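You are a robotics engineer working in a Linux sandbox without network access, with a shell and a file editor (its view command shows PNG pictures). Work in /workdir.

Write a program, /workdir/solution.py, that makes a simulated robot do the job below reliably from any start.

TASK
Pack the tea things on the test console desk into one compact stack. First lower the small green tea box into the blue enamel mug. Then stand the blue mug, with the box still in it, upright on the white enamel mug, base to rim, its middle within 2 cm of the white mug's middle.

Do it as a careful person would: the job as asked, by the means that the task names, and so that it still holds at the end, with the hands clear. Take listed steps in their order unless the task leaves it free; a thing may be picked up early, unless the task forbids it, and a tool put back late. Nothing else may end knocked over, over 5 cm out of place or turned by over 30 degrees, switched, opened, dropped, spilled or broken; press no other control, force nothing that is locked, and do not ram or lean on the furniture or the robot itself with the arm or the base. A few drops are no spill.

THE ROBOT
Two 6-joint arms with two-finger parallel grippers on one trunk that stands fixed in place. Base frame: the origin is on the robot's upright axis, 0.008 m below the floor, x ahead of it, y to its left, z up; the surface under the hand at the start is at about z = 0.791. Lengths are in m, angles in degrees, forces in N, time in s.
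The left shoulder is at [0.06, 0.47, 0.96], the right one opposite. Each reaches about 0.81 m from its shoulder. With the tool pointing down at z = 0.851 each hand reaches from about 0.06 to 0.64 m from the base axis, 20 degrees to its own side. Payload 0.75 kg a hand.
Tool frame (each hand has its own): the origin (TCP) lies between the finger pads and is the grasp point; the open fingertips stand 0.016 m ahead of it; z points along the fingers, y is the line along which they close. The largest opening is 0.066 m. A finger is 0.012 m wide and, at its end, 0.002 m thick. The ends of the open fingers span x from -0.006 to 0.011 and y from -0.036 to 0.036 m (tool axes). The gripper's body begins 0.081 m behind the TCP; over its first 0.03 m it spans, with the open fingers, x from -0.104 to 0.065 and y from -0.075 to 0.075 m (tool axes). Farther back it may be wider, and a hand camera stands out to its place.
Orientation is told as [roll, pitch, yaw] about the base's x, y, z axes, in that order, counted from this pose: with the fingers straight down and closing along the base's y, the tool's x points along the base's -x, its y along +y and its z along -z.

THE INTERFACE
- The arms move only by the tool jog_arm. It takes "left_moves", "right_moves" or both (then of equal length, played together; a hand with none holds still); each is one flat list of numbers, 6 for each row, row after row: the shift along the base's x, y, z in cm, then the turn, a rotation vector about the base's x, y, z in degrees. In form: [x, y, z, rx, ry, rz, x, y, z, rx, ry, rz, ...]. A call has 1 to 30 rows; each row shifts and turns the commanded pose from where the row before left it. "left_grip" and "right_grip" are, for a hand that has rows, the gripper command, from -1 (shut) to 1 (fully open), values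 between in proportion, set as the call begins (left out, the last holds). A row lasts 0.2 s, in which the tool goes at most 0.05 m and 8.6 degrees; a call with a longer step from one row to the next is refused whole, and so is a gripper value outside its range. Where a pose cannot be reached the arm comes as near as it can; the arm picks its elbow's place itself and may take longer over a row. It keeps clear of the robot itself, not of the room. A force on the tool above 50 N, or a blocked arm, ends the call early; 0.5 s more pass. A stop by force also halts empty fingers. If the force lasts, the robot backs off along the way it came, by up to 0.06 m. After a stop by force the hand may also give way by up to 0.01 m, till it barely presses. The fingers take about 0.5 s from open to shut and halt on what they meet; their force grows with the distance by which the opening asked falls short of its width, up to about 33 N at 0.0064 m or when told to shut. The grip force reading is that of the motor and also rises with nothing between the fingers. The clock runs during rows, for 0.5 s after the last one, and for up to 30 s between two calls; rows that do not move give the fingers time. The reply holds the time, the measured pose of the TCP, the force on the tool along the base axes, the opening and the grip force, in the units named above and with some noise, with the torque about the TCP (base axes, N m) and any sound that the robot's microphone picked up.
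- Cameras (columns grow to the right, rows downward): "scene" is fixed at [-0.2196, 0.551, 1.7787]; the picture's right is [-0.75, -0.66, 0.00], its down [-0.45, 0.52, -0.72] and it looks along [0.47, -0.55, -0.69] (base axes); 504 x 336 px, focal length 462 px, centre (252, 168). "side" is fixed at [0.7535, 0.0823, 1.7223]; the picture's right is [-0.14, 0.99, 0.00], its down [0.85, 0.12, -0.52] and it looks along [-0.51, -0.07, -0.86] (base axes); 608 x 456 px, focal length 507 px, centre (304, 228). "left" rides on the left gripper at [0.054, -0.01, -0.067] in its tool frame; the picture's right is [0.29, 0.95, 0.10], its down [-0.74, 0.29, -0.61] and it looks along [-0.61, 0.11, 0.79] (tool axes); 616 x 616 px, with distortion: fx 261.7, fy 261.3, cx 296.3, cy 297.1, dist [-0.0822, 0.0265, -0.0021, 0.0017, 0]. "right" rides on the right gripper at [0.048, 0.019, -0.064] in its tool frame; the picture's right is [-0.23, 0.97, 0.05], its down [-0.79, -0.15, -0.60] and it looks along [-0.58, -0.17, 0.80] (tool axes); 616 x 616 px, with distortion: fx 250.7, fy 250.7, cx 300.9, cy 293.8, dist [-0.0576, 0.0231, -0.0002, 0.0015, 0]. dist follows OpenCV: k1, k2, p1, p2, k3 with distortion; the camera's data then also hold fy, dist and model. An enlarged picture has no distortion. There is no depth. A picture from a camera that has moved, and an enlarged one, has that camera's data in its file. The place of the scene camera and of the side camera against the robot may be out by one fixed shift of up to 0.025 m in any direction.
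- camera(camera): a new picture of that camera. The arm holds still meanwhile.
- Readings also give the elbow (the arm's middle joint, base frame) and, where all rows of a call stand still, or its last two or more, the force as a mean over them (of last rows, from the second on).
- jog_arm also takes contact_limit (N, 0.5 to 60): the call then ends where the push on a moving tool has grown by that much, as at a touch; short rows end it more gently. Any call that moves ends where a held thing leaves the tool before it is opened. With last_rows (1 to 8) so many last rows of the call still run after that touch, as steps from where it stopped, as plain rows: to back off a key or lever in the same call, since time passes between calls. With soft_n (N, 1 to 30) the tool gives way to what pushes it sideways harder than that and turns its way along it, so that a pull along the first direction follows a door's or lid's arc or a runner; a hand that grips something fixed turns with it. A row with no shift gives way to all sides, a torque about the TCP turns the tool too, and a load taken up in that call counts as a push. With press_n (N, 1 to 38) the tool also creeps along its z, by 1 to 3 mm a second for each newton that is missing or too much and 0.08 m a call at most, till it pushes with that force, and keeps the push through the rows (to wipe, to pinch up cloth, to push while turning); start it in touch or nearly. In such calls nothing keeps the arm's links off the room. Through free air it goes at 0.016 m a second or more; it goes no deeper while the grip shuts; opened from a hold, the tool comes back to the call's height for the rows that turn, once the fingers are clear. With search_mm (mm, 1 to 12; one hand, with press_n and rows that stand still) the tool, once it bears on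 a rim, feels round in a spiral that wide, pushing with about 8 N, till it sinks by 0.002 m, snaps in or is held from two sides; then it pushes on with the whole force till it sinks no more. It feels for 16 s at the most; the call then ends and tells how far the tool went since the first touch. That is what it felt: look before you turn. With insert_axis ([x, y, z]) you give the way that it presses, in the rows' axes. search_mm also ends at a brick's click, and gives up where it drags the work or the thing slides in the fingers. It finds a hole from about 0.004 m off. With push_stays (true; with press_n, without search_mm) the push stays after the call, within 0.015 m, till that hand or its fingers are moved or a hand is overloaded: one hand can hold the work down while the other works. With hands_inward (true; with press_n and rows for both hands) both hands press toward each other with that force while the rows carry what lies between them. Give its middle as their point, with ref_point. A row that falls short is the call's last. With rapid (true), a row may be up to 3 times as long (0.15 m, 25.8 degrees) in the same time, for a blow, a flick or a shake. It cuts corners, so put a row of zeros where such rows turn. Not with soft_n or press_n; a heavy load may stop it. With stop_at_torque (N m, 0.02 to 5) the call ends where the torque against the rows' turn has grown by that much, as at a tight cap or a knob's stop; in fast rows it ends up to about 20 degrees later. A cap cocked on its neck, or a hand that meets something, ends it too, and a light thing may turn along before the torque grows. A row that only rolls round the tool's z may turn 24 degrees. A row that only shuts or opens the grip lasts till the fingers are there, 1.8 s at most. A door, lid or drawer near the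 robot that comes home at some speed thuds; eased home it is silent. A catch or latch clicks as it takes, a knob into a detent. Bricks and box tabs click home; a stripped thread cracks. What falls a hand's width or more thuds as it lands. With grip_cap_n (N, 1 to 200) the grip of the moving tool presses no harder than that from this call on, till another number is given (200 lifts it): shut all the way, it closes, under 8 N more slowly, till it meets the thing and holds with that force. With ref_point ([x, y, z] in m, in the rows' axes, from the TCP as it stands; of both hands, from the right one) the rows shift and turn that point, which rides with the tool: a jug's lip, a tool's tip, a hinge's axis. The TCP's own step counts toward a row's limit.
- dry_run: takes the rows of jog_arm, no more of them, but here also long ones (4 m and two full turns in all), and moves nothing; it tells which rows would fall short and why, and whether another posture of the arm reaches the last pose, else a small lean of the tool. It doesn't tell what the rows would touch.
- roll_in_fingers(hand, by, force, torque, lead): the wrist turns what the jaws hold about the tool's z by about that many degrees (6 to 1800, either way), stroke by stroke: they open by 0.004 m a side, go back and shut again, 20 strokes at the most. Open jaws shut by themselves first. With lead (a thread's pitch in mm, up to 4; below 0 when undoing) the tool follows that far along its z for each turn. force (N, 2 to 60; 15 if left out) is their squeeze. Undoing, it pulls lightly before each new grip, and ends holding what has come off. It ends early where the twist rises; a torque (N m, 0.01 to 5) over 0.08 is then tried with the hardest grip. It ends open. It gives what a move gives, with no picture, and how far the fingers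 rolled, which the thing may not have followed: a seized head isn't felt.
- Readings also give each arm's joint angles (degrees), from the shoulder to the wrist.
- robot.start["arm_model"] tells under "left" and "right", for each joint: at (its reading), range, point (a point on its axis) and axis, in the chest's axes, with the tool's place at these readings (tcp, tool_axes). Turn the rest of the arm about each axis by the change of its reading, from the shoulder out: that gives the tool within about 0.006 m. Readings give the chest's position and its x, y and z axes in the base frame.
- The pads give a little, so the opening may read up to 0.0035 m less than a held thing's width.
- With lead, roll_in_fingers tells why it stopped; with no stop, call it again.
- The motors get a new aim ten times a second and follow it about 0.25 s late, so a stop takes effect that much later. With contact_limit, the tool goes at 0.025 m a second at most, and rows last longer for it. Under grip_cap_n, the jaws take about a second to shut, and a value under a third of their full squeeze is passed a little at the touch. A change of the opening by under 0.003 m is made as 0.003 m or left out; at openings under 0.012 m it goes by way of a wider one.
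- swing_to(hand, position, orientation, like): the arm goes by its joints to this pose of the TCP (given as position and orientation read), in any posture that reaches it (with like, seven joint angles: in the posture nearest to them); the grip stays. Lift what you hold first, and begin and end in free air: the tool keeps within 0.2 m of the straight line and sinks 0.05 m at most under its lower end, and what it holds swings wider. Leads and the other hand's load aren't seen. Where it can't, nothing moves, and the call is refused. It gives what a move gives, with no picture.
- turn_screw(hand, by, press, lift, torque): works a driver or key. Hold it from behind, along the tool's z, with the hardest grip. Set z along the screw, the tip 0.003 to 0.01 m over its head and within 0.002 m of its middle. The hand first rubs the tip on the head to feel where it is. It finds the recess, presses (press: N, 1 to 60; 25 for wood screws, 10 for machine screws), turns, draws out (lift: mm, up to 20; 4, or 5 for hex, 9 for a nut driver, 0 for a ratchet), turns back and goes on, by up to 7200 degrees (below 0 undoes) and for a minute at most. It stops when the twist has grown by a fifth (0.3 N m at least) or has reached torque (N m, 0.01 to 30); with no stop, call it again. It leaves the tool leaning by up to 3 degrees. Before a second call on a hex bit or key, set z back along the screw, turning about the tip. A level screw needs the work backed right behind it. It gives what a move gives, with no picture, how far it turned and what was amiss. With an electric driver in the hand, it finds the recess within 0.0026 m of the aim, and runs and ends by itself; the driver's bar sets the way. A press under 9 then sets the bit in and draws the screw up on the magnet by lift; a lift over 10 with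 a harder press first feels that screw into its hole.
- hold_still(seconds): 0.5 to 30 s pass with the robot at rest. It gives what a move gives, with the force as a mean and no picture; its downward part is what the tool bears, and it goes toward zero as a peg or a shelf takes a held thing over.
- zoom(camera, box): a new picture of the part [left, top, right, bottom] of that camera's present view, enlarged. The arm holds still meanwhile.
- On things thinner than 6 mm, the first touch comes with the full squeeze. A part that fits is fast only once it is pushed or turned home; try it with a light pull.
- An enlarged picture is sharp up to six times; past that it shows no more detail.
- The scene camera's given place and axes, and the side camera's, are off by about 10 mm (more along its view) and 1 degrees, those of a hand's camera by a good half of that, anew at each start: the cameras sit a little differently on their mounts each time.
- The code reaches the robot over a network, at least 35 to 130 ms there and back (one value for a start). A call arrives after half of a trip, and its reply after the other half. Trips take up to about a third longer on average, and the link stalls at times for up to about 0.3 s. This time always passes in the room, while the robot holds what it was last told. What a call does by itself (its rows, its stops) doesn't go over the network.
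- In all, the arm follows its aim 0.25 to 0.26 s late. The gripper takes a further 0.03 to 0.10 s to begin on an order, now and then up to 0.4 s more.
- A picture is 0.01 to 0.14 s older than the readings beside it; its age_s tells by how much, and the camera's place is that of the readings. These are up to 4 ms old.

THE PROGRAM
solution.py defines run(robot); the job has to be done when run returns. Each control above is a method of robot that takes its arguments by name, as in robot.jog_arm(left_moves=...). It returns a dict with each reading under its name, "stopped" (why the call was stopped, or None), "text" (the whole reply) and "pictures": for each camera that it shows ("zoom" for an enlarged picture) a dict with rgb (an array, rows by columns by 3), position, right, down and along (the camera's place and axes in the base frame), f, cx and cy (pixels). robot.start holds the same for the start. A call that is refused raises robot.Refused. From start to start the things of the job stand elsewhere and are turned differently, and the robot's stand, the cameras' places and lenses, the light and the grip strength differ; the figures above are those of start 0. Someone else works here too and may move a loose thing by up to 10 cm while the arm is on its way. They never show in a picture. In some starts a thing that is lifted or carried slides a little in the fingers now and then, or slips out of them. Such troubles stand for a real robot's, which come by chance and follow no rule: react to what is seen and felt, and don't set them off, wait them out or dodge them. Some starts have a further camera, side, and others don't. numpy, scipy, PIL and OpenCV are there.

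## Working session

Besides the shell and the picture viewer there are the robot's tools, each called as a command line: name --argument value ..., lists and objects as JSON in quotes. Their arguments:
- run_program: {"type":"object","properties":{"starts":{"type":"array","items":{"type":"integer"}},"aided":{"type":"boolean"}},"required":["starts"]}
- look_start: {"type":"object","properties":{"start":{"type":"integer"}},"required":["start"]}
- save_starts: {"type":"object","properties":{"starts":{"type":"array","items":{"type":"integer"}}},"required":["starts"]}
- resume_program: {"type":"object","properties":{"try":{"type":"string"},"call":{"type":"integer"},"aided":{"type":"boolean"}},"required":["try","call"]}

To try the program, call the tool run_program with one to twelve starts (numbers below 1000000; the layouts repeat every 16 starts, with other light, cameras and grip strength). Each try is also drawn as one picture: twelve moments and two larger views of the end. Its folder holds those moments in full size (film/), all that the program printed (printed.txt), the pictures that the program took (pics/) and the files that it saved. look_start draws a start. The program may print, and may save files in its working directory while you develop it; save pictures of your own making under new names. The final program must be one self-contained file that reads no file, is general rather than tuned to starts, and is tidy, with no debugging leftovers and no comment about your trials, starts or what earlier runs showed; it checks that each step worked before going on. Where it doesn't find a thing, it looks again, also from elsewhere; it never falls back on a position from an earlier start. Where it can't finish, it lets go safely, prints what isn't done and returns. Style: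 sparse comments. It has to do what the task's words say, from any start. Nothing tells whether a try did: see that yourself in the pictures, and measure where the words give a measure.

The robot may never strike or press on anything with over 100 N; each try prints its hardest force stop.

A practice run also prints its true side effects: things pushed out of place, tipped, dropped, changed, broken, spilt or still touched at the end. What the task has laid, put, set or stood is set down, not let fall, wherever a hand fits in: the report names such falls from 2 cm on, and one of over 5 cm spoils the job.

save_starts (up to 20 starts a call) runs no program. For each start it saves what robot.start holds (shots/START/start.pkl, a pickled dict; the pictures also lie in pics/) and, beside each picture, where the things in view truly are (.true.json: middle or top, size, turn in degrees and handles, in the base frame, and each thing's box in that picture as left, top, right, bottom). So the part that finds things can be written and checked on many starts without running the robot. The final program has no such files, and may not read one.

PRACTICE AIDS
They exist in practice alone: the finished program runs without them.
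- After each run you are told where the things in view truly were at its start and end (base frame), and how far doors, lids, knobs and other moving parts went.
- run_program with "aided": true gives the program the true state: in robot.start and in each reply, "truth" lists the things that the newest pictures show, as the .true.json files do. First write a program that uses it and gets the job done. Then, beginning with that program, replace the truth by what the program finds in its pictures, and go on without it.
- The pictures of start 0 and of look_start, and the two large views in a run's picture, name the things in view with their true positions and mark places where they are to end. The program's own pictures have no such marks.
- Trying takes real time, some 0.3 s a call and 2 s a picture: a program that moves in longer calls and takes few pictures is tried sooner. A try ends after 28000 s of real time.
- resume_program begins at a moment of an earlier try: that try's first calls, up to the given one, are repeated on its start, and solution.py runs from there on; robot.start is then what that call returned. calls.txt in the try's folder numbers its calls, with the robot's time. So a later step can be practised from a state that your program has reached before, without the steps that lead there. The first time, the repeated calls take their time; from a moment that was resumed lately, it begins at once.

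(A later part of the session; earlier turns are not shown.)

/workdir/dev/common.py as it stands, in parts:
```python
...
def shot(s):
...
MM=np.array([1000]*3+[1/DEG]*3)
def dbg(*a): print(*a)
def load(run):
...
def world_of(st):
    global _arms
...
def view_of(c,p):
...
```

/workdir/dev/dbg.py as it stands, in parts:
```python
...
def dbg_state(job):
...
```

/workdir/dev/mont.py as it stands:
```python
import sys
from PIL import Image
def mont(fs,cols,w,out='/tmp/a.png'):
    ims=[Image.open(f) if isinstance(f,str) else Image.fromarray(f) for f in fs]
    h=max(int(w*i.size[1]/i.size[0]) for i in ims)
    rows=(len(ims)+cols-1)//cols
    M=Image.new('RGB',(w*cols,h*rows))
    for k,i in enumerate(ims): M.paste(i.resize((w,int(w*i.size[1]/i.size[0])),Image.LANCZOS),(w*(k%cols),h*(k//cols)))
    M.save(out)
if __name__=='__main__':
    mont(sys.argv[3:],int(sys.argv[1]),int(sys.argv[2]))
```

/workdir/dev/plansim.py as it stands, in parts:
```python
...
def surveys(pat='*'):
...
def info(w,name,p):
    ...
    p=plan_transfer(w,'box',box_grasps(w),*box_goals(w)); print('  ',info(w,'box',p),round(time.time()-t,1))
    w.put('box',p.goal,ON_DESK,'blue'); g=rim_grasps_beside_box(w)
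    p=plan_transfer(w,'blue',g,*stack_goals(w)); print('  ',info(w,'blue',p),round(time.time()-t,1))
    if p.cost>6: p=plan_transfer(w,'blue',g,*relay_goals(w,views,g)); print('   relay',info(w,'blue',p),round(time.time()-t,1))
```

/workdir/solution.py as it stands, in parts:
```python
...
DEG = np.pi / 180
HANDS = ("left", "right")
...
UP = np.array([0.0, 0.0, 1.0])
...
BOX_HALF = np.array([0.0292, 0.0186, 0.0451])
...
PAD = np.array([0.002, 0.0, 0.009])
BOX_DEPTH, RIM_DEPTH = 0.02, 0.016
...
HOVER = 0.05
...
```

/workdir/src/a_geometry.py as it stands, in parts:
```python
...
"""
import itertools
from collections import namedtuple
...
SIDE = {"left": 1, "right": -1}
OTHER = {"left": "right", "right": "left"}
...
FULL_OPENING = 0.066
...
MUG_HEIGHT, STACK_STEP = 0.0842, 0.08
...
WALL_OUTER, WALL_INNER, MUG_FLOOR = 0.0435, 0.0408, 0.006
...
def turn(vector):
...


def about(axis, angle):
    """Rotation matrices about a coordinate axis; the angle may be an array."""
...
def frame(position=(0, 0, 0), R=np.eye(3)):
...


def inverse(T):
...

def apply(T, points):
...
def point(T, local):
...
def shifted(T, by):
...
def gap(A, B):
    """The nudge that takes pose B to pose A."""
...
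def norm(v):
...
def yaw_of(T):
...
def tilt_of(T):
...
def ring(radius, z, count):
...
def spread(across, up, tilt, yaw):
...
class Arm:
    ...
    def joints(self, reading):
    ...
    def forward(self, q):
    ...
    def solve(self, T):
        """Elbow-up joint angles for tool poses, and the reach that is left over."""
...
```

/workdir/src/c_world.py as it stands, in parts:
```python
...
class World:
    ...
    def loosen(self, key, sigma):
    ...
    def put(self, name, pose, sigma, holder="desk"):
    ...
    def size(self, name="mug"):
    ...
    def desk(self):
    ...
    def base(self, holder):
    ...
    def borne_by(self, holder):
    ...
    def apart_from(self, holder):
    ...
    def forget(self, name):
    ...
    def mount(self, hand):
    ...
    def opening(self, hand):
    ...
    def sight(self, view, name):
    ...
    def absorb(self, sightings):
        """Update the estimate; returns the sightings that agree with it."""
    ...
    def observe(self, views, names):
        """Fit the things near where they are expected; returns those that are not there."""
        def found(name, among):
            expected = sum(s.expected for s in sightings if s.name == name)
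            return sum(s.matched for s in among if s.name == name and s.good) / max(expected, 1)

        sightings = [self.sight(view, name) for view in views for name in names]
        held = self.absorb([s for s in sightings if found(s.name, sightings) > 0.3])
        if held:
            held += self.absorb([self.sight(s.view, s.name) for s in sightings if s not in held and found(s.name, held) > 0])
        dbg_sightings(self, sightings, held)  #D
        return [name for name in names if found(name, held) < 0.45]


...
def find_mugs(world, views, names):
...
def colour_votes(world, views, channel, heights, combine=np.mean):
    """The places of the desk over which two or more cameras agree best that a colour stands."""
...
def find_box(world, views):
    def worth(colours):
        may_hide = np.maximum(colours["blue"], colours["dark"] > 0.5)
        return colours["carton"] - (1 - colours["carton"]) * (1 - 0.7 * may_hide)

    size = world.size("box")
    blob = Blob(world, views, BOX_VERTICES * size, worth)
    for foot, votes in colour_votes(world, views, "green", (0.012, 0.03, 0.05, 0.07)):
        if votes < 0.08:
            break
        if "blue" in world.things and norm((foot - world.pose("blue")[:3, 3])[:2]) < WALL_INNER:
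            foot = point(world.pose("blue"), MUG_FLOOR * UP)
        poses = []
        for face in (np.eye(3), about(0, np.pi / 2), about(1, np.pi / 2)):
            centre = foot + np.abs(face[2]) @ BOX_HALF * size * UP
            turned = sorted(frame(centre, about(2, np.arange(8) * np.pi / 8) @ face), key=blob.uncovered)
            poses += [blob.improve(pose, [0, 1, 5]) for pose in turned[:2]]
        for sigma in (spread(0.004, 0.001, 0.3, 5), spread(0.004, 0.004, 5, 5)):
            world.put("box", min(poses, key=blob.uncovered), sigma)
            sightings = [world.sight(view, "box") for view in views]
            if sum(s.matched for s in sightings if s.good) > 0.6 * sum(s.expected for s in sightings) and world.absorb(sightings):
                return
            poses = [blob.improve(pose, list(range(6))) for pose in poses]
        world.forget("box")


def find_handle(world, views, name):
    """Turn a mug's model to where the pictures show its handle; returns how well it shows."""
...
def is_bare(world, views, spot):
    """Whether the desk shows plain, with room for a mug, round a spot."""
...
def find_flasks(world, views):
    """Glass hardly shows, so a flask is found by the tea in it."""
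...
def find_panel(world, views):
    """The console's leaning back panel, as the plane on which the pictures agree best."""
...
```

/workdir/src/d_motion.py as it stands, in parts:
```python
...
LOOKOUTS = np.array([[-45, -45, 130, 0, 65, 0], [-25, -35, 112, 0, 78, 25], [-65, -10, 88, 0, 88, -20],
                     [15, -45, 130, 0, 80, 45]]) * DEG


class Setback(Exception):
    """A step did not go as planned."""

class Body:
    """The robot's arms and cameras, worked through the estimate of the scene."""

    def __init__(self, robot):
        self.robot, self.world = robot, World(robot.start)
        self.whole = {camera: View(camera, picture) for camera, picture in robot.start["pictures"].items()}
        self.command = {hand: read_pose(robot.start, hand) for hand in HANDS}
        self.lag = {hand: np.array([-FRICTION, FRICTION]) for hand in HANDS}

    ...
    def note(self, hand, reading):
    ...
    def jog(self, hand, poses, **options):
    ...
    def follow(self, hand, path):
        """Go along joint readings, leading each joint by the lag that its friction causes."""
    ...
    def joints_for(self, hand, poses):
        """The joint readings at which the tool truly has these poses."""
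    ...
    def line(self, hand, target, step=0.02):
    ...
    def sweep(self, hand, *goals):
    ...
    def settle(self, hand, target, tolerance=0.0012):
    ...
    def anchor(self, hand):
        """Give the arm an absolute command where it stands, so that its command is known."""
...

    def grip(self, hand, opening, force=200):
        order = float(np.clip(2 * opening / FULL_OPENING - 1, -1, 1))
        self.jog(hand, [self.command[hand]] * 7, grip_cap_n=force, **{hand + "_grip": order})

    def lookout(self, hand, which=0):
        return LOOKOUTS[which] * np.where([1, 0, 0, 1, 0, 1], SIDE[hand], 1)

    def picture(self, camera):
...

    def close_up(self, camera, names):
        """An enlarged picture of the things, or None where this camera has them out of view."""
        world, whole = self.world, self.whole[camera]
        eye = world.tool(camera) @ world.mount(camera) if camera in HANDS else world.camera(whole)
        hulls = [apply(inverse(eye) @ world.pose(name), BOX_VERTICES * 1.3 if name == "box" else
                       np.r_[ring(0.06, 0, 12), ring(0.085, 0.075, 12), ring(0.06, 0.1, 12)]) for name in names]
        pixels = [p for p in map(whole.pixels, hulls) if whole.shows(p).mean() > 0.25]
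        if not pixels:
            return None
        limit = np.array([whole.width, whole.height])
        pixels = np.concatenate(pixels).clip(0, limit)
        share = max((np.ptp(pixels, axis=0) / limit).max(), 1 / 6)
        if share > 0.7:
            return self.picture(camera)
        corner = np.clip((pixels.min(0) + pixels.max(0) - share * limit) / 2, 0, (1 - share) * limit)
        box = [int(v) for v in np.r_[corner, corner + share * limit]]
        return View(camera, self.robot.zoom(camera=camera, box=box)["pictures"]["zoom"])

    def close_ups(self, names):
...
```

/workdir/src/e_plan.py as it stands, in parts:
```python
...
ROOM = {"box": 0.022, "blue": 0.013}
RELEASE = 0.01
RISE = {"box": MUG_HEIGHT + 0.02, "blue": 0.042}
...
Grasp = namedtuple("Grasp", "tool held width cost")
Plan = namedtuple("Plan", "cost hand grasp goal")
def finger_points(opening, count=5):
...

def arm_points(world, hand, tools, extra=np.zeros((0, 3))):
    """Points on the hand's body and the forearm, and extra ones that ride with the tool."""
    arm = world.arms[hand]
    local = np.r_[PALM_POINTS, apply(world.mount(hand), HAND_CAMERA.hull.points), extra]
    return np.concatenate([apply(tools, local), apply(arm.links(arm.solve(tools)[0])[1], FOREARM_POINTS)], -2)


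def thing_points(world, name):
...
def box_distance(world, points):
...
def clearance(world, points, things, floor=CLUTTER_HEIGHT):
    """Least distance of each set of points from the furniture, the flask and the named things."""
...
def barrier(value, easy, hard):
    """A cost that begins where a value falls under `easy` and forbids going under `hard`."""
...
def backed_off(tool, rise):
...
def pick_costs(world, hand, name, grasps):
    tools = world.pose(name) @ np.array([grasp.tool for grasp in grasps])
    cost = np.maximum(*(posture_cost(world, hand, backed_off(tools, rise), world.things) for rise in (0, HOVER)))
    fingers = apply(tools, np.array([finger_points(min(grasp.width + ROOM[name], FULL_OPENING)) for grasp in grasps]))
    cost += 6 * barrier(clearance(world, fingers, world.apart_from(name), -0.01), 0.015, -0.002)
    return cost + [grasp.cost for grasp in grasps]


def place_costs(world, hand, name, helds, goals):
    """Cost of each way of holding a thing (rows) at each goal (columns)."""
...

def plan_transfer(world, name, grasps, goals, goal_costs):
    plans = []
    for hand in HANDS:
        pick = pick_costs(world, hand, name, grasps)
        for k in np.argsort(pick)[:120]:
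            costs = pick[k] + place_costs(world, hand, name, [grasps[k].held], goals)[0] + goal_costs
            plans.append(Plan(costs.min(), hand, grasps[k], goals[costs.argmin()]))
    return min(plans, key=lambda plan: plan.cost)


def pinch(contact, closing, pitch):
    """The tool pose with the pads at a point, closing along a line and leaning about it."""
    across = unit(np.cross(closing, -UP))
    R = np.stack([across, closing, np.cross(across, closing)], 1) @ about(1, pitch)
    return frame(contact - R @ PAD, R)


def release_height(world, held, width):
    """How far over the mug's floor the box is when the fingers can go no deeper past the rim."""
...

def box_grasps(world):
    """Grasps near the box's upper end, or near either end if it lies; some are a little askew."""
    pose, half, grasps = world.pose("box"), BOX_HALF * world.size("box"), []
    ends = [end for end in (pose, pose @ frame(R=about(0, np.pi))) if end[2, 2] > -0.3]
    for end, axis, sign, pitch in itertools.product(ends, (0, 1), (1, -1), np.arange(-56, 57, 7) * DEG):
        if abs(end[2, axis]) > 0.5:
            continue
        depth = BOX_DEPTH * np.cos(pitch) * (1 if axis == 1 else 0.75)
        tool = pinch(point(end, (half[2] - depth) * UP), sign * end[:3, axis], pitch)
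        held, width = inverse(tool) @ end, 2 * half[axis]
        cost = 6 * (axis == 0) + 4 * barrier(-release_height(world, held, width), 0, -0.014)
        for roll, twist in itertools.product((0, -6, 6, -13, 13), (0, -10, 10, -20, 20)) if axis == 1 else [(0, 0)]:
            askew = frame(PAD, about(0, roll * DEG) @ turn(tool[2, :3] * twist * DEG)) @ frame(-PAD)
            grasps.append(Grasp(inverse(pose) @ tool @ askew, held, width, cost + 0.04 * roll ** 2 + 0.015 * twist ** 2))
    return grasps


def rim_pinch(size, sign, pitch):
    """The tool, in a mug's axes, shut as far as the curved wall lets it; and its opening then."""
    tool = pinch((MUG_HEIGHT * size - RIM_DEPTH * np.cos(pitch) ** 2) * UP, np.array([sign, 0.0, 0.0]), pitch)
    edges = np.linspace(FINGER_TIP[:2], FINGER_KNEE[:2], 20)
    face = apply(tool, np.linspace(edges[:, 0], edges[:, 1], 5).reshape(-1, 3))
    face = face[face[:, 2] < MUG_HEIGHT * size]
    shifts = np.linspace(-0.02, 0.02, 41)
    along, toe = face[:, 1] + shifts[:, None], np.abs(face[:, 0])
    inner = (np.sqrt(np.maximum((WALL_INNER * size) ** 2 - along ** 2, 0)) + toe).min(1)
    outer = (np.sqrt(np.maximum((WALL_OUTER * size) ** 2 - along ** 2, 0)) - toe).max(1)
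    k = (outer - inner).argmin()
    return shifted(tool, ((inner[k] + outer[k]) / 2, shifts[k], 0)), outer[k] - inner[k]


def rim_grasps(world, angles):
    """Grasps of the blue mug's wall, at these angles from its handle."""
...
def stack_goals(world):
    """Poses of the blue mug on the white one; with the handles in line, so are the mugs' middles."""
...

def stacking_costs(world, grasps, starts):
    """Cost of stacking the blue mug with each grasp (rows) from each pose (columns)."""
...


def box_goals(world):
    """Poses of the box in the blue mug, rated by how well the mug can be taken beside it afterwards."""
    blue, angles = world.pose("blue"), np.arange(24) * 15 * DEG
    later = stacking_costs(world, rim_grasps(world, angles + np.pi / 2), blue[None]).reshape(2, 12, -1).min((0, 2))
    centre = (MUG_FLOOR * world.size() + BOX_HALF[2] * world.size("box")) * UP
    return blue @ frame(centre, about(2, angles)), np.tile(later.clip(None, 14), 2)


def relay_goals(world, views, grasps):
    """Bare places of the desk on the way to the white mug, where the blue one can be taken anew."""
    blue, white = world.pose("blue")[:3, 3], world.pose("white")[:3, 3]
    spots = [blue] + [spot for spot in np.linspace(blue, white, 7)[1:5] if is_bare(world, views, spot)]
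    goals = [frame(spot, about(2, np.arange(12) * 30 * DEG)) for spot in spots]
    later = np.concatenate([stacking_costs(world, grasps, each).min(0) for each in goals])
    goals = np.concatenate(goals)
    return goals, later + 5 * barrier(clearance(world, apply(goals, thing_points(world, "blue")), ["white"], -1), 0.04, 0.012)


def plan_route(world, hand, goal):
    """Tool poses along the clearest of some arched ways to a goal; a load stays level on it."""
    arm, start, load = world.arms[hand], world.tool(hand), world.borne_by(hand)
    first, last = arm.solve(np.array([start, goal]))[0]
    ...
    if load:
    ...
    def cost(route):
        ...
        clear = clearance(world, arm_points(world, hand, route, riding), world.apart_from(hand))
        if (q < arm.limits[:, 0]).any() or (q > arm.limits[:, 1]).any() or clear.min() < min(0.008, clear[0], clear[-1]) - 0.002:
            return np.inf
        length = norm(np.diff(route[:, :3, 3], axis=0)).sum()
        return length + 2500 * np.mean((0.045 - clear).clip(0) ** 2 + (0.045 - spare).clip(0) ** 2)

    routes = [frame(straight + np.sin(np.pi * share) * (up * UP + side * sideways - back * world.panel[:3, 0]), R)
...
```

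View /tmp/a.png

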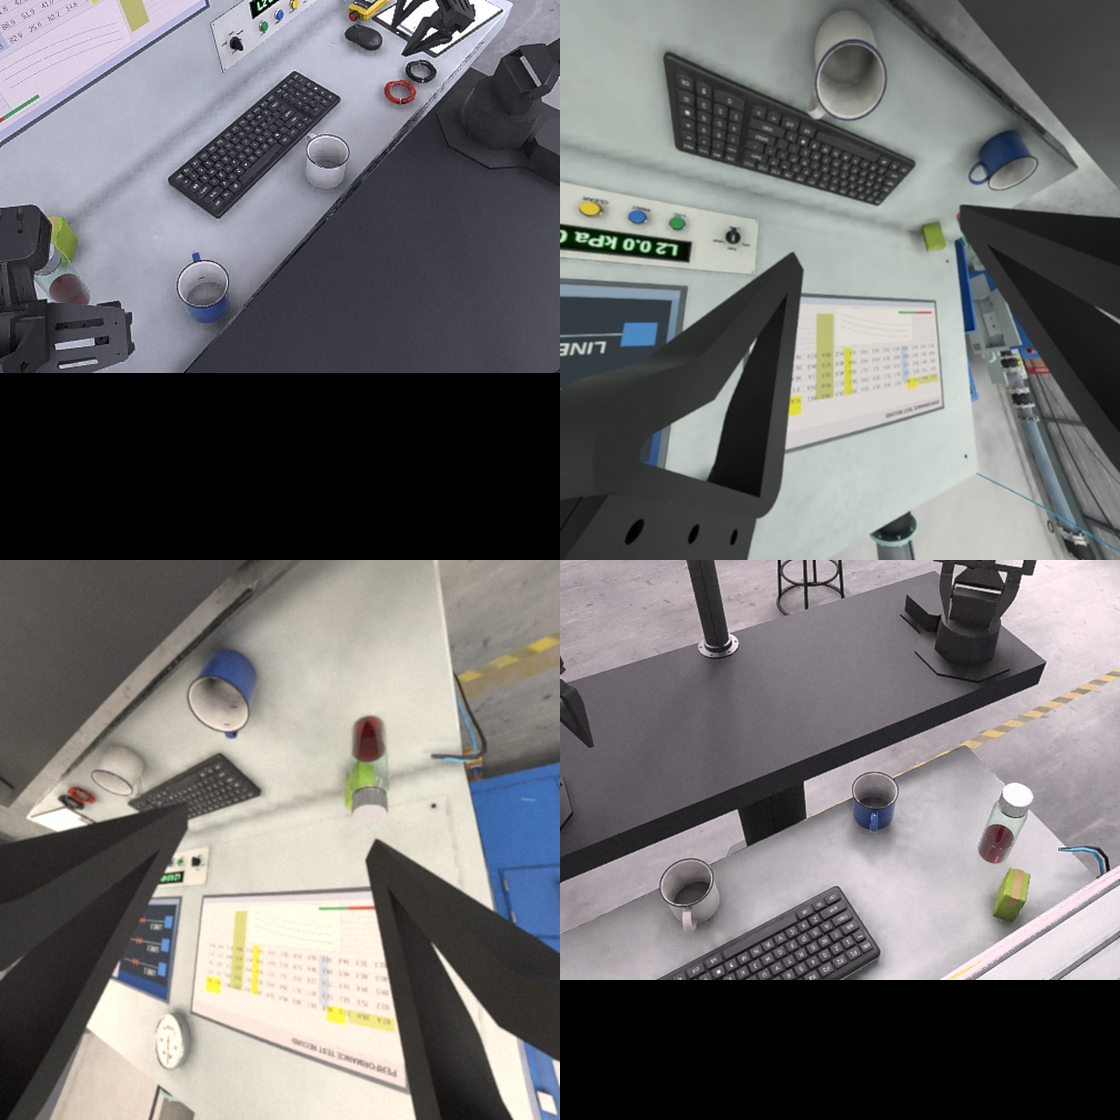

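```bash
cd /workdir && cat > dev/g8.py <<'E'
__name__='x'
exec(open('/workdir/dev/plansim.py').read())
name,st=next(surveys(sys.argv[1])); w=world_of(st)
log=load(name); views=[view_of(a['camera'],r['pictures'][a['camera']]) for n,a,r in log[:11] if n=='camera']
find_flasks(w,views); find_panel(w,views)
pose,half=w.pose('box'),BOX_HALF*w.size('box')
print(pose[:3,3],yaw_of(pose)/DEG,w.flasks,(w.panel[:3,3]-pose[:3,3])@w.panel[:3,0],w.size())
rng=np.random.default_rng(0)
for axis in (0,1):
  for maxroll,maxtw in ((0,0),(0,10),(0,20),(6,10),(6,20),(13,20)):
    P=[];T=[]
    for k in range(3000):
        sign=rng.choice([1,-1]); pitch=rng.uniform(-56,56); roll=rng.uniform(-1,1)*maxroll; tw=rng.uniform(-1,1)*maxtw; off=rng.uniform(-1,1)*(0.014 if axis==1 else 0.004)
        depth=BOX_DEPTH*np.cos(pitch*DEG)*(1 if axis==1 else .75)
        tool=pinch(point(pose,(half[2]-depth)*UP+off*np.eye(3)[1-axis]),sign*pose[:3,axis],pitch*DEG)
        T.append(tool@frame(PAD,about(0,roll*DEG)@turn(tool[2,:3]*tw*DEG))@frame(-PAD)); P.append((sign,pitch,roll,tw,off*1000))
    T=np.array(T); out=[]
    for hand in HANDS:
        arm=w.arms[hand]; q,sp=arm.solve(T)
        slack=np.minimum(q-arm.limits[:,0],arm.limits[:,1]-q).min(-1)
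        c=np.minimum(*(clearance(w,arm_points(w,hand,backed_off(T,r)),w.things,0.015) for r in (0,HOVER)))
        c[(sp<0.02)|(slack<8*DEG)]=-1
        k=c.argmax(); out.append((hand,round(c[k]*1000),np.round(P[k]),round(sp[k]*1000)))
    print(axis,maxroll,maxtw,out[0],out[1][1])
E
python3 dev/g8.py '007_start8'; python3 dev/g8.py '007_start0'; cat shots/8/pics/000_side.true.json | python3 -c "
import json,sys
for t in json.load(sys.stdin)['things']: print(t['name'],t.get('centre'),t.get('size'),t.get('yaw'))"
```

```text
flask [[455.69 261.97 713.47]] [1.57, 0.39, 0.03]
panel 1.5 0.594 -2065
[0.55 0.22 0.76] 130.09789163186213 [array([0.46, 0.26, 0.71])] 0.04756311847492288 0.9310371152133659
0 0 0 ('left', 1, array([-1., -2., -0.,  0., -4.]), 51) -1000
0 0 10 ('left', 7, array([-1., 53., -0.,  9.,  4.]), 69) -1000
0 0 20 ('left', 20, array([-1., 48.,  0., 19.,  4.]), 42) -1000
0 6 10 ('left', 17, array([  1., -55.,  -5.,   9.,   3.]), 50) -1000
0 6 20 ('left', 20, array([  1., -54.,  -1.,  16.,   3.]), 44) -1000
0 13 20 ('left', 18, array([-1., 52., -1., 18.,  2.]), 48) -1000
1 0 0 ('left', -6, array([-1., -9., -0.,  0., -6.]), 78) -1000
1 0 10 ('left', 2, array([ -1.,  -4.,   0., -10.,  14.]), 78) -1000
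1 0 20 ('left', 2, array([ -1.,  -6.,  -0., -12.,  13.]), 83) -1000
1 6 10 ('left', 2, array([-1., -8.,  2., -8., 13.]), 87) -1000
1 6 20 ('left', 3, array([  1.,   6.,   4., -18.,   7.]), 85) -1000
1 13 20 ('left', 3, array([ -1.,  -5.,  -5., -19.,  11.]), 85) -1000
flask [[ 523.55  292.23  788.56]
 [ 395.26 -456.4   788.56]] [1.25, 0.74, 0.04]
panel 4.6 0.632 -3739
[0.57 0.06 0.83] 65.35210694558997 [array([0.52, 0.29, 0.79]), array([ 0.4 , -0.46,  0.79])] 0.06950145482916324 1.0003122883152313
0 0 0 ('left', 51, array([-1., 35.,  0., -0.,  4.]), 71) -1000
0 0 10 ('left', 51, array([-1., 33.,  0.,  4.,  3.]), 62) -1000
0 0 20 ('left', 51, array([-1., 33., -0., -4.,  3.]), 68) -1000
0 6 10 ('left', 51, array([-1., 36.,  2.,  4.,  3.]), 68) -1000
0 6 20 ('left', 51, array([-1., 34.,  3.,  1.,  4.]), 66) -1000
0 13 20 ('left', 52, array([-1., 33.,  6., -0.,  4.]), 59) -1000
1 0 0 ('left', -1000, array([-1., 53., -0.,  0., 12.]), -99) 43
1 0 10 ('left', -1000, array([-1., 16., -0., -4., 10.]), -61) 43
1 0 20 ('left', -8, array([ -1., -44.,   0.,  20.,  13.]), 21) 43
1 6 10 ('left', -1000, array([ 1., 56.,  3.,  4.,  1.]), -1) 43
1 6 20 ('left', 11, array([ -1., -32.,  -6.,  19.,  -3.]), 24) 43
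1 13 20 ('left', 25, array([ -1., -33., -11.,  20., -14.]), 44) 42
small tea box [0.544, 0.218, 0.758] [0.053, 0.034, 0.083] 130.0
enamel mug [0.284, 0.11, 0.756] [0.115, 0.083, 0.078] -32.0
enamel mug [0.301, -0.248, 0.756] [0.115, 0.083, 0.078] -20.0
lid [0.45, 0.266, 0.881] [0.047, 0.047, 0.028] -43.0
glass tea flask [0.45, 0.266, 0.804] [0.056, 0.056, 0.175] -43.0
keyboard [0.453, -0.228, 0.729] [0.428, 0.142, 0.024] -88.0
test console line selector [0.61, -0.331, 0.835] None None
```

```bash
cd /workdir && cat > /tmp/t.py <<'E'
exec(open('/workdir/dev/common.py').read())
for s in list(range(16))+[24,16,17]:
    d,T,things=shot(s)
    f=[t for t in things if 'flask' in t['name']]; l=[t for t in things if t['name']=='lid']
    if not f: print(s,'none'); continue
    f=f[0]; top=max([f['centre'][2]+f['size'][2]/2]+[x['centre'][2]+x['size'][2]/2 for x in l])
    print(s,round(T['size'],3),'r/s %.4f h/s %.3f'%(f['size'][0]/2/T['size'],(top-T['desk'])/T['size']),f['size'],'dist box %.3f'%norm((T['flask']-T['box'][:3,3])[:2]),'dist blue %.3f'%norm((T['flask']-T['blue'][:3,3])[:2]),T['box'][:2,3],'side' in d['pictures'])
E
python3 /tmp/t.py
```

```text
0 0.999 r/s 0.0305 h/s 0.194 [0.061, 0.061, 0.19] dist box 0.236 dist blue 0.309 [0.57 0.06] True
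1 1.019 r/s 0.0309 h/s 0.196 [0.063, 0.063, 0.196] dist box 0.263 dist blue 0.276 [0.56 0.06] True
2 0.895 r/s 0.0335 h/s 0.212 [0.06, 0.06, 0.186] dist box 0.167 dist blue 0.263 [0.46 0.1 ] True
3 0.895 r/s 0.0335 h/s 0.214 [0.06, 0.06, 0.188] dist box 0.193 dist blue 0.300 [0.49 0.06] True
4 1.022 r/s 0.0303 h/s 0.194 [0.062, 0.062, 0.196] dist box 0.132 dist blue 0.214 [0.53 0.2 ] True
5 0.928 r/s 0.0307 h/s 0.196 [0.057, 0.057, 0.178] dist box 0.241 dist blue 0.174 [ 0.45 -0.05] True
6 0.918 r/s 0.0299 h/s 0.191 [0.055, 0.055, 0.172] dist box 0.137 dist blue 0.251 [0.38 0.12] True
7 1.022 r/s 0.0333 h/s 0.211 [0.068, 0.068, 0.212] dist box 0.199 dist blue 0.278 [0.47 0.19] True
8 0.925 r/s 0.0303 h/s 0.192 [0.056, 0.056, 0.175] dist box 0.106 dist blue 0.232 [0.54 0.22] True
9 0.999 r/s 0.0320 h/s 0.205 [0.064, 0.064, 0.201] dist box 0.220 dist blue 0.185 [ 0.57 -0.07] True
10 0.878 r/s 0.0325 h/s 0.209 [0.057, 0.057, 0.18] dist box 0.106 dist blue 0.254 [0.43 0.21] True
11 none
12 0.905 r/s 0.0304 h/s 0.193 [0.055, 0.055, 0.172] dist box 0.231 dist blue 0.211 [ 0.47 -0.03] True
13 0.888 r/s 0.0310 h/s 0.197 [0.055, 0.055, 0.171] dist box 0.099 dist blue 0.280 [0.42 0.13] True
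14 none
15 0.895 r/s 0.0302 h/s 0.192 [0.054, 0.054, 0.169] dist box 0.208 dist blue 0.181 [0.43 0.14] True
24 0.925 r/s 0.0303 h/s 0.192 [0.056, 0.056, 0.175] dist box 0.106 dist blue 0.231 [0.54 0.22] True
16 0.999 r/s 0.0305 h/s 0.194 [0.061, 0.061, 0.19] dist box 0.236 dist blue 0.309 [0.57 0.06] True
17 1.019 r/s 0.0309 h/s 0.196 [0.063, 0.063, 0.196] dist box 0.263 dist blue 0.275 [0.56 0.06] True
```

```bash
cd /workdir && python3 - <<'E'
import re
p='src/e_plan.py'; s=open(p).read()
a=s.index('def plan_transfer'); b=s.index('def pinch(')
s=s[:a]+'''def onward_costs(world, name, grasps, starts, goals, goal_costs):
    """Cost of taking a thing with each grasp (rows) from each pose (columns) to its best goal."""
    helds = [grasp.held for grasp in grasps]
    costs = [place_costs(world, hand, name, helds, starts)
             + (place_costs(world, hand, name, helds, goals) + goal_costs).min(1, keepdims=True) for hand in HANDS]
    return np.min(costs, axis=0) + [[grasp.cost] for grasp in grasps]


def plan_transfer(world, name, grasps, goals, goal_costs):
    plans = []
    for grasp in grasps:
        variants = askew_grasps(world, grasp) if name == "box" else [grasp]
        for hand in HANDS:
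            pick = pick_costs(world, hand, name, variants)
            place = place_costs(world, hand, name, [grasp.held], goals)[0] + goal_costs
            plans.append(Plan(pick.min() + place.min(), hand, variants[pick.argmin()], goals[place.argmin()]))
    return min(plans, key=lambda plan: plan.cost)


'''+s[b:]
a=s.index('def box_grasps'); b=s.index('def rim_pinch(')
s=s[:a]+'''def box_grasps(world):
    """Grasps near the box's upper end, or near either end if it lies."""
    pose, half, grasps = world.pose("box"), BOX_HALF * world.size("box"), []
    ends = [end for end in (pose, pose @ frame(R=about(0, np.pi))) if end[2, 2] > -0.3]
    for end, axis, sign, pitch in itertools.product(ends, (0, 1), (1, -1), np.arange(-56, 57, 7) * DEG):
        if abs(end[2, axis]) < 0.72:
            depth = BOX_DEPTH * np.cos(pitch) * (1 if axis == 1 else 0.8)
            tool = pinch(point(end, (half[2] - depth) * UP), sign * end[:3, axis], pitch)
            held, width = inverse(tool) @ end, 2 * half[axis]
            cost = 3 * (axis == 0) + 4 * barrier(-release_height(world, held, width), 0, -0.014)
            grasps.append(Grasp(inverse(pose) @ tool, held, width, cost))
    return grasps


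def askew_grasps(world, grasp):
    """Variants of a grasp for tight places; the box turns square to the fingers as they shut."""
    pose, fingers = world.pose("box"), finger_points(open_for("box", grasp), 12)
    roll, twist = np.array(list(itertools.product((0, -6, 6, -13, 13), (0, -10, 10, -20, 20)))).T
    twists = Rotation.from_rotvec(np.outer(twist, (pose @ grasp.tool)[2, :3]), degrees=True).as_matrix()
    tools = grasp.tool @ frame(PAD, about(0, roll * DEG) @ twists) @ frame(-PAD)
    for _ in range(3):
        gaps = box_distance(world, apply(pose @ tools, fingers)).reshape(len(tools), 2, -1).min(-1)
        tools = tools @ frame(np.diff(gaps) * (0, 0.5, 0))
    costs = grasp.cost + 0.04 * roll ** 2 + 0.015 * twist ** 2 + 6 * barrier(gaps.mean(1), 0.009, 0.002)
    return [grasp._replace(tool=tool, cost=cost) for tool, cost in zip(tools, costs)]


'''+s[b:]
a=s.index('def stacking_costs'); b=s.index('def plan_route(')
s=s[:a]+'''def box_goals(world):
    """Poses of the box in the blue mug, rated by how well the mug can be taken beside it afterwards."""
    blue, angles = world.pose("blue"), np.arange(24) * 15 * DEG
    later = onward_costs(world, "blue", rim_grasps(world, angles + np.pi / 2), blue[None], *stack_goals(world))
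    centre = (MUG_FLOOR * world.size() + BOX_HALF[2] * world.size("box")) * UP
    return blue @ frame(centre, about(2, angles)), np.tile(later.reshape(2, 12, -1).min((0, 2)).clip(None, 14), 2)


def relay_goals(world, views, name, grasps, goals, goal_costs):
    """Poses on the bare desk, on the way to a thing's goals, from which it can be taken anew."""
    way = np.linspace(world.pose(name)[:3, 3], goals[0, :3, 3], 7)[:5] * (1, 1, 0) + world.desk() * UP
    spots = [way[0]] + [spot for spot in way[1:] if is_bare(world, views, spot)]
    height = BOX_HALF[2] * world.size("box") if name == "box" else 0
    poses = [frame(spot + height * UP, about(2, np.arange(12) * 30 * DEG)) for spot in spots]
    later = np.concatenate([onward_costs(world, name, grasps, each, goals, goal_costs).min(0) for each in poses])
    poses = np.concatenate(poses)
    room = clearance(world, apply(poses, thing_points(world, name)), world.apart_from(name), -1)
    return poses, later + 5 * barrier(room, 0.04, 0.012)


'''+s[b:]
s=s.replace('''def arm_points(''','''def open_for(name, grasp):
    return min(grasp.width + ROOM[name], FULL_OPENING)


def arm_points(''')
s=s.replace("finger_points(min(grasp.width + ROOM[name], FULL_OPENING))","finger_points(open_for(name, grasp))")
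s=s.replace('''clear.min() < min(0.008, clear[0], clear[-1]) - 0.002:
            return np.inf
        length = norm(np.diff(route[:, :3, 3], axis=0)).sum()
        return length + 2500 * np.mean((0.045 - clear).clip(0) ** 2 + (0.045 - spare).clip(0) ** 2)
''','''clear.min() < min(0.004, clear[0], clear[-1]) - 0.004:
            return np.inf
        length, tightest = norm(np.diff(route[:, :3, 3], axis=0)).sum(), min(clear.min(), 0.015)
        return length - 100 * tightest + 2500 * np.mean((0.045 - clear).clip(0) ** 2 + (0.045 - spare).clip(0) ** 2)
''')
s+='''def room_at(world, hand, posts, route):
    """How clear an idle arm is in each posture of the furniture and of the other arm on its route."""
    def cloud(hand, tools):
        return arm_points(world, hand, tools, np.r_[finger_points(FULL_OPENING), ring(0.08, 0.03, 8)])

    tools = world.arms[hand].forward(posts)
    room = cKDTree(cloud(OTHER[hand], route).reshape(-1, 3)).query(cloud(hand, tools), distance_upper_bound=0.1)[0].min(-1)
    if world.panel is None:
        return room
    return np.minimum(room, clearance(world, arm_points(world, hand, tools, finger_points(FULL_OPENING)), world.things))


'''
open(p,'w').write(s)

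p='src/c_world.py'; s=open(p).read()
s=s.replace('''            expected = sum(s.expected for s in sightings if s.name == name)
            return sum(s.matched for s in among if s.name == name and s.good) / max(expected, 1)
''','''            expected = sum(s.expected for s in sightings if s.name == name and s.expected > 24)
            return (1 + sum(s.matched for s in among if s.name == name and s.good)) / (1 + expected)
''')
s=s.replace('''        if held:
            held += self.absorb([self.sight(s.view, s.name) for s in sightings if s not in held and found(s.name, held) > 0])
''','''        seen = {s.name for s in held}
        held += self.absorb([self.sight(s.view, s.name) for s in sightings if s not in held and s.name in seen])
''')
s=s.replace('''    for foot, votes in colour_votes(world, views, "green", (0.012, 0.03, 0.05, 0.07)):
        if votes < 0.08:
            break
        if "blue" in world.things and norm((foot - world.pose("blue")[:3, 3])[:2]) < WALL_INNER:
            foot = point(world.pose("blue"), MUG_FLOOR * UP)
''','''    feet = [foot for foot, votes in colour_votes(world, views, "green", (0.012, 0.03, 0.05, 0.07)) if votes > 0.08]
    if "blue" in world.things:
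        floor = point(world.pose("blue"), MUG_FLOOR * UP)
        feet = [floor if norm(foot - floor) < WALL_INNER else foot for foot in feet] + [floor]
    for foot in feet:
''')
open(p,'w').write(s)

p='src/d_motion.py'; s=open(p).read()
s=s.replace('''                     [15, -45, 130, 0, 80, 45]]) * DEG
''','''                     [15, -45, 130, 0, 80, 45]]) * DEG
STANDBYS = np.array(list(itertools.product((-72, -58, -45, -30, -10, 15), [-45], [130], [0], (40, 52, 65, 78), [0]))) * DEG
''')
s=s.replace('''class Body:''','''def mirrored(hand, postures):
    return postures * np.where([1, 0, 0, 1, 0, 1], SIDE[hand], 1)


class Body:''')
s=s.replace('''    def grip(self, hand, opening, force=200):
        order = float(np.clip(2 * opening / FULL_OPENING - 1, -1, 1))
        self.jog(hand, [self.command[hand]] * 7, grip_cap_n=force, **{hand + "_grip": order})

    def lookout(self, hand, which=0):
        return LOOKOUTS[which] * np.where([1, 0, 0, 1, 0, 1], SIDE[hand], 1)
''','''    def grip(self, hand, opening, **options):
        order = float(np.clip(2 * opening / FULL_OPENING - 1, -1, 1))
        self.jog(hand, [self.command[hand]] * 7, **{hand + "_grip": order}, **options)
''')
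s=s.replace('''    def close_up(self''','''    def pictures(self):
        return [self.picture(camera) for camera in list(self.whole)]

    def close_up(self''')
open(p,'w').write(s)
E
cat > src/f_task.py <<'E'
# ---------------------------------------------------------------- the job

LABELS = {"blue": "blue mug", "white": "white mug", "box": "tea box"}
STEPS = {"box": ("blue", box_grasps, box_goals), "blue": ("white", rim_grasps_beside_box, stack_goals)}
SQUEEZE = {"box": 9, "blue": 200}
PAUSES = {"box": (MUG_HEIGHT + 0.004, MUG_HEIGHT - 0.03), "blue": (0.027, 0.012)}
SHUT = 0.0012
RELAY_COST = 8


def box_in_mug(world):
    if not {"box", "blue"} <= set(world.things):
        return False
    centre = (inverse(world.pose("blue")) @ world.pose("box"))[:3, 3]
    return norm(centre[:2]) < 0.02 and 0 < centre[2] < (MUG_FLOOR + BOX_HALF[2]) * world.size() + 0.012


def stacked(world):
    if not {"blue", "white"} <= set(world.things):
        return False
    foot = world.pose("blue")[:3, 3] - world.pose("white")[:3, 3]
    return norm(foot[:2]) < 0.012 and abs(foot[2] - STACK_STEP * world.size()) < 0.008 and tilt_of(world.pose("blue")) < 7 * DEG


class Job(Body):
    def __init__(self, robot):
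        super().__init__(robot)
        self.away = set(HANDS)
        self.way_out = None

    def missing(self):
        return [name for name in LABELS if name not in self.world.things]

    def search(self):
        """Look afresh for whatever is missing."""
        world, views = self.world, self.pictures()
        if not world.things:
            world.observe([view for view in views if view.camera in HANDS], ["fingers"])
        for name in self.missing():
            if name == "box":
                find_box(world, views)
            elif name not in world.things:
                find_mugs(world, views, [each for each in self.missing() if each != "box"])
            if name in world.things:
                close = self.close_ups([name])
                if world.observe(close, [name]):
                    world.forget(name)
                elif name != "box":
                    find_handle(world, close, name)
        if box_in_mug(world):
            world.put("box", world.pose("box"), spread(0.002, 0.002, 2, 3), "blue")
        if world.panel is None and not self.missing():
            find_flasks(world, views)
            find_panel(world, views)
        dbg_state(self)  #D

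    def survey(self):
        for lookout in LOOKOUTS:
            if self.missing():
                for hand in HANDS:
                    post, other = mirrored(hand, lookout), self.world.tool(OTHER[hand])
                    if hand not in self.away and room_at(self.world, hand, post[None], other[None])[0] > 0.04:
                        self.take_post(hand, post)
                self.search()
        if self.missing():
            raise Setback("the " + " and the ".join(map(LABELS.get, self.missing())) + " can't be seen")

    def watch(self, names):
        """Check on things in enlarged pictures and tell whether all are there; what stood and has gone is forgotten."""
        world = self.world
        names = [name for name in names if name in world.things]
        held, views = [name for name in names if world.things[name][0] in HANDS], self.close_ups(names)
        for name in names:
            world.loosen(name, spread(0.001, 0.001, 1.5, 1.5) if name in held else spread(0.0005, 0.0001, 0.1, 0.5))
        lost = world.observe(views, names)
        for name in lost:
            world.loosen(name, spread(0.007, 0.007, 9, 9) if name in held else spread(0.006, 0.002, 4, 6))
        lost = lost and world.observe(views, lost)
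        for name in set(lost).difference(held):
            world.forget(name)
        lost and dbg("LOST", lost)  #D
        dbg_state(self)  #D
        return not lost

    def take_post(self, hand, post):
        if np.abs(post - self.joints(hand)).max() > 5 * DEG:
            self.sweep(hand, post)

    def stand_by(self, hand, route):
        """Bring the idle hand to where it is clear of the other's route and sees its lower end past its fingers."""
        world, view, posts = self.world, self.whole[hand], mirrored(hand, STANDBYS)
        work = np.r_[min(route[[0, -1], :3, 3], key=lambda end: end[2])[:2], world.desk() + MUG_HEIGHT]
        pixels = view.pixels(point(inverse(world.arms[hand].forward(posts) @ world.mount(hand)), work))
        cost = norm(pixels / (2 * view.width, view.height) - (0.25, 0.22)).clip(0, 0.5)
        cost += 20 * (0.07 - room_at(world, hand, posts, route)).clip(0) + 0.1 * norm(posts - self.joints(hand))
        self.take_post(hand, posts[cost.argmin()])

    def travel(self, hand, goal):
        route = plan_route(self.world, hand, goal)
        self.stand_by(OTHER[hand], route)
        self.away.add(hand)
        self.follow(hand, self.joints_for(hand, route[1:]))

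    def back_out(self, hand):
        if self.way_out is not None:
            self.settle(hand, self.way_out, 0.007)
            self.way_out = None

    def holds(self, hand):
        if not self.world.borne_by(hand):
            return False
        self.note(hand, self.robot.hold_still(seconds=1.5))
        return self.world.opening(hand) > SHUT

    def withdraw(self, hand):
        """Let go, after setting down what is still held, and return to the lookout."""
        world, post = self.world, mirrored(hand, LOOKOUTS[0])
        if self.holds(hand):
            self.touch_down(hand)
        world.forget(hand)
        self.grip(hand, world.opening(hand) + RELEASE + 0.002)
        if world.panel is not None:
            try:
                self.back_out(hand)
                self.travel(hand, world.arms[hand].forward(post))
            except Setback as trouble:
                print("Leaving upward instead:", trouble)
        if np.abs(post - self.joints(hand)).max() > 15 * DEG:
            self.anchor(hand)
            self.sweep(hand, self.joints(hand) - (0, 10 * DEG, 0, 0, 0, 0), post)
        self.grip(hand, FULL_OPENING)
        self.away.discard(hand)
        self.way_out = None

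    def touch_down(self, hand):
        world, name = self.world, self.world.borne_by(hand)[0]
        height = apply(world.pose(name), thing_points(world, name))[:, 2].min() - world.desk()
        self.way_out = shifted(world.tool(hand), max(HOVER - height, 0) * UP)
        with contextlib.suppress(Setback):
            self.jog(hand, [shifted(self.command[hand], -height * UP)], contact_limit=15)

    def pick(self, hand, name, grasp):
        world = self.world

        def target(rise):
            return backed_off(world.pose(name) @ grasp.tool, rise)

        self.grip(hand, open_for(name, grasp))
        self.travel(hand, target(HOVER + 0.015))
        self.way_out = world.tool(hand)
        for rise in (0.032, 0.0, 0.0):
            self.watch(world.borne_by(name) if rise else [name])
            dbg("pick err", gap(world.tool(hand), target(0)) * MM)  #D
            self.settle(hand, target(rise))
        self.grip(hand, 0, grip_cap_n=SQUEEZE[name])
        dbg("width", world.opening(hand), round(grasp.width, 4), world.reading[hand + "_grip_force"])  #D
        if not max(SHUT, grasp.width - 0.007) < world.opening(hand) < grasp.width + 0.007:
            raise Setback(f"the grasp missed the {LABELS[name]}")
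        world.put(name, world.tool(hand) @ grasp.held, spread(0.003, 0.003, 4, 4), hand)
        self.way_out = backed_off(world.tool(hand), 0.04)

    def sits_well(self, hand, name, grasp):
        """Whether a held thing shows, and the pads are still well below its upper edge."""
        if not self.watch([name]):
            return False
        pad = point(inverse(self.world.pose(name)) @ self.world.tool(hand), PAD)
        dbg("held", gap(inverse(self.world.tool(hand)) @ self.world.pose(name), grasp.held) * MM, (pad - point(inverse(grasp.held), PAD)) * 1000, self.world.opening(hand))  #D
        return pad[2] < point(inverse(grasp.held), PAD)[2] + 0.011

    def place(self, hand, name, support, goals, goal_costs):
        world = self.world

        def held():
            return inverse(world.tool(hand)) @ world.pose(name)

        def target(rise):
            return shifted(world.base(support) @ seat @ inverse(held()), rise * UP)

        costs = place_costs(world, hand, name, [held()], goals)[0] + goal_costs
        if support != "desk" and not np.isfinite(costs.min()):
            raise Setback(f"the {LABELS[support]} can't be reached with this hold")
        seat = inverse(world.base(support)) @ goals[costs.argmin()]
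        self.travel(hand, target(RISE[name]))
        self.way_out = world.tool(hand)
        for rise in PAUSES[name]:
            if not self.watch([name, support]) and support != "desk":
                raise Setback(f"the {LABELS[name]} or the {LABELS[support]} is not where it was expected")
            dbg("place err", gap(world.pose(name), world.base(support) @ seat) * MM, world.opening(hand))  #D
            self.settle(hand, target(rise))
        lowest = max(release_height(world, held(), world.opening(hand)), 0) if support == "blue" else 0
        for push in (0.002, 0.004, 0.006, None):
            self.watch([name])
            error = gap(world.pose(name), world.base(support) @ seat)
            dbg("final err", error * MM, round(lowest, 4))  #D
            if error[2] < lowest + 0.005 and norm(error[:2]) < 0.008:
                break
            if push is None:
                raise Setback(f"the {LABELS[name]} does not go down into its place")
            self.line(hand, target(lowest - push), 0.006)
        world.put(name, world.base(support) @ seat, spread(0.003, 0.003, 3, 4), "blue" if support == "blue" else "desk")
        self.way_out = backed_off(world.tool(hand), HOVER)

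    def choose(self, name):
        """The plan for a thing's step, what it is set on, and its goals; by way of the desk if that is easier."""
        world, (support, grasps_of, goals_of) = self.world, STEPS[name]
        grasps, goals = grasps_of(world), goals_of(world)
        plan = plan_transfer(world, name, grasps, *goals)
        if plan.cost > RELAY_COST + 4:
            stops = relay_goals(world, self.pictures(), name, grasps, *goals)
            relay = plan_transfer(world, name, grasps, *stops)
            dbg("relay", plan.cost, relay.cost)  #D
            if relay.cost + RELAY_COST < plan.cost:
                return relay, "desk", lambda world: stops
        if not np.isfinite(plan.cost):
            raise Setback(f"no safe way to move the {LABELS[name]} was found")
        return plan, support, goals_of

    def move(self, name):
        world = self.world
        plan, support, goals_of = self.choose(name)
        hand = plan.hand
        dbg("plan", name, round(plan.cost, 1), hand, support, round(np.arccos(-(world.pose(name) @ plan.grasp.tool)[2, 2]) / DEG), round(plan.grasp.cost, 1))  #D
        self.pick(hand, name, plan.grasp)
        origin = world.pose(name)
        for _ in range(3):
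            try:
                self.back_out(hand)
                if self.sits_well(hand, name, plan.grasp):
                    self.survey()
                    self.place(hand, name, support, *goals_of(world))
                break
            except Setback as trouble:
                if not self.holds(hand):
                    raise
                print("Trying again:", trouble)
                dbg("RETRY", trouble)  #D
        if world.borne_by(hand):
            print(f"Putting the {LABELS[name]} back for a new hold.")
            self.back_out(hand)
            self.place(hand, name, "desk", origin[None], 0)
        self.withdraw(hand)
        self.watch(["blue", "box"])

    def work(self):
        for tries_left in reversed(range(12)):
            try:
                for hand in sorted(self.away):
                    self.withdraw(hand)
                self.survey()
                if box_in_mug(self.world) and stacked(self.world) or tries_left < 2:
                    break
                self.move("blue" if box_in_mug(self.world) else "box")
            except (Setback, self.robot.Refused) as trouble:
                print("Starting over:", trouble)
                dbg("SETBACK", trouble)  #D


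def run(robot):
    job = Job(robot)
    job.work()
    for done, result in ((box_in_mug, "the tea box is in the blue mug"), (stacked, "the blue mug stands on the white mug")):
        print("Done:" if done(job.world) else "Not done:", result)
E
sed -i 's/^import itertools/import contextlib\nimport itertools/' src/a_geometry.py
python3 - <<'E'
p='/workdir/dev/plansim.py'; s=open(p).read()
s=s.replace("if p.cost>6: p=plan_transfer(w,'blue',g,*relay_goals(w,views,g))","if p.cost>6: p=plan_transfer(w,'blue',g,*relay_goals(w,views,'blue',g,*stack_goals(w)))")
s=s.replace("    w.put('box',p.goal","    if p.cost>11: r=plan_transfer(w,'box',box_grasps(w),*relay_goals(w,views,'box',box_grasps(w),*box_goals(w))); print('   relay',info(w,'box',r),round(time.time()-t,1))\n    w.put('box',p.goal")
open(p,'w').write(s)
E
python3 dev/plansim.py '*' | cut -c1-130
```

```text
006_start2 flask err [-2.93 -0.33] [False, False, True, False]
   box 3.7 l tilt 14 gc 0.0 w 33.7 sp [100 102 115 102] cl [ 34  48  31 106] 1.8
   blue 4.0 r tilt 9 gc 2.8 w 2.8 sp [ 72  68 226 216] cl [ 28  58  73 113] 2.2
006_start6 flask err [  -0.55   -1.68 -174.5  -793.02] [False, True, True, True]
   box 2.7 l tilt 14 gc 0.0 w 34.4 sp [179 179 141 124] cl [ 33  36  34 124] 1.7
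   blue 4.7 r tilt 27 gc 2.6 w 4.6 sp [ 59  57 201 190] cl [ 29  60  84 123] 2.1
007_start0 flask err [  -1.05   -2.69 -129.35 -751.33] [False, True, True, False]
   box 10.3 l tilt 35 gc 6.4 w 58.4 sp [ 64  69 123  95] cl [ 59  83  39 115] 1.6
   blue 2.2 r tilt 27 gc 1.4 w 3.8 sp [74 75 90 75] cl [ 55 105  97 139] 2.0
007_start1 flask err [-1.3  -2.12] [False, False, True, False]
   box 11.5 l tilt 42 gc 1.5 w 37.9 sp [ 50  52 167 138] cl [ 38  45  34 106] 1.6
   relay box 13.9 l tilt 42 gc 1.5 w 37.9 sp [50 52 93 68] cl [38 45 32 78] 2.6
   blue 6.4 r tilt 45 gc 1.6 w 4.5 sp [ 55  67 260 240] cl [ 55 100  80 122] 3.0
   relay blue 3.1 l tilt 18 gc 1.4 w 3.4 sp [186 174  93  83] cl [ 89 137  77 111] 3.9
007_start10 flask err [-2.31 -1.67] [True, True, True, True]
   box 8.2 l tilt 21 gc 1.5 w 32.9 sp [ 83  76 182 176] cl [23 32 25 53] 1.5
   blue 4.7 r tilt 36 gc 1.8 w 4.3 sp [101 108  64  61] cl [ 41  51  82 124] 1.9
007_start13 flask err [ 0.58 -2.18] [False, True, True, True]
   box 10.7 l tilt 28 gc 4.2 w 51.8 sp [52 43 65 58] cl [ 25  37  39 104] 1.5
   blue 1.9 r tilt 9 gc 1.5 w 2.7 sp [120 122  68  61] cl [ 81 122 107 149] 1.9
007_start3 flask err [  -2.57   -0.41 -163.07 -696.93] [False, False, False, False]
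   box 4.0 l tilt 21 gc 0.0 w 33.7 sp [ 80  89 160 150] cl [54 65 33 77] 1.8
   blue 3.5 r tilt 18 gc 2.3 w 3.2 sp [ 69  73 242 232] cl [42 74 30 71] 2.2
007_start5 flask err [ 0.49 -2.01] [False, True, True, True]
   box 3.7 r tilt 21 gc 0.0 w 34.8 sp [105 108  65  50] cl [28 46 28 83] 1.6
   blue 3.1 r tilt 18 gc 1.8 w 3.3 sp [ 76  78 419 393] cl [ 25  51  76 118] 2.0
007_start7 flask err [-2.39 -0.87] [True, True, True, True]
   box 8.7 l tilt 21 gc 0.0 w 38.0 sp [161 153 241 197] cl [ 16  35  53 115] 1.6
   blue 5.8 r tilt 45 gc 1.6 w 4.5 sp [66 78 93 79] cl [ 41  89  67 109] 2.0
007_start8 flask err [ 0.89 -3.33] [True, True, True, True]
   box 26.0 l tilt 0 gc 7.2 w 54.2 sp [ 56  51 190 169] cl [ 3  5 30 88] 1.7
   relay box 26.4 l tilt 0 gc 7.2 w 54.2 sp [ 56  51 162 143] cl [ 3  5 39 50] 3.2
   blue 5.7 r tilt 27 gc 2.1 w 3.7 sp [ 50  50 281 268] cl [ 26  57  82 114] 3.7
```

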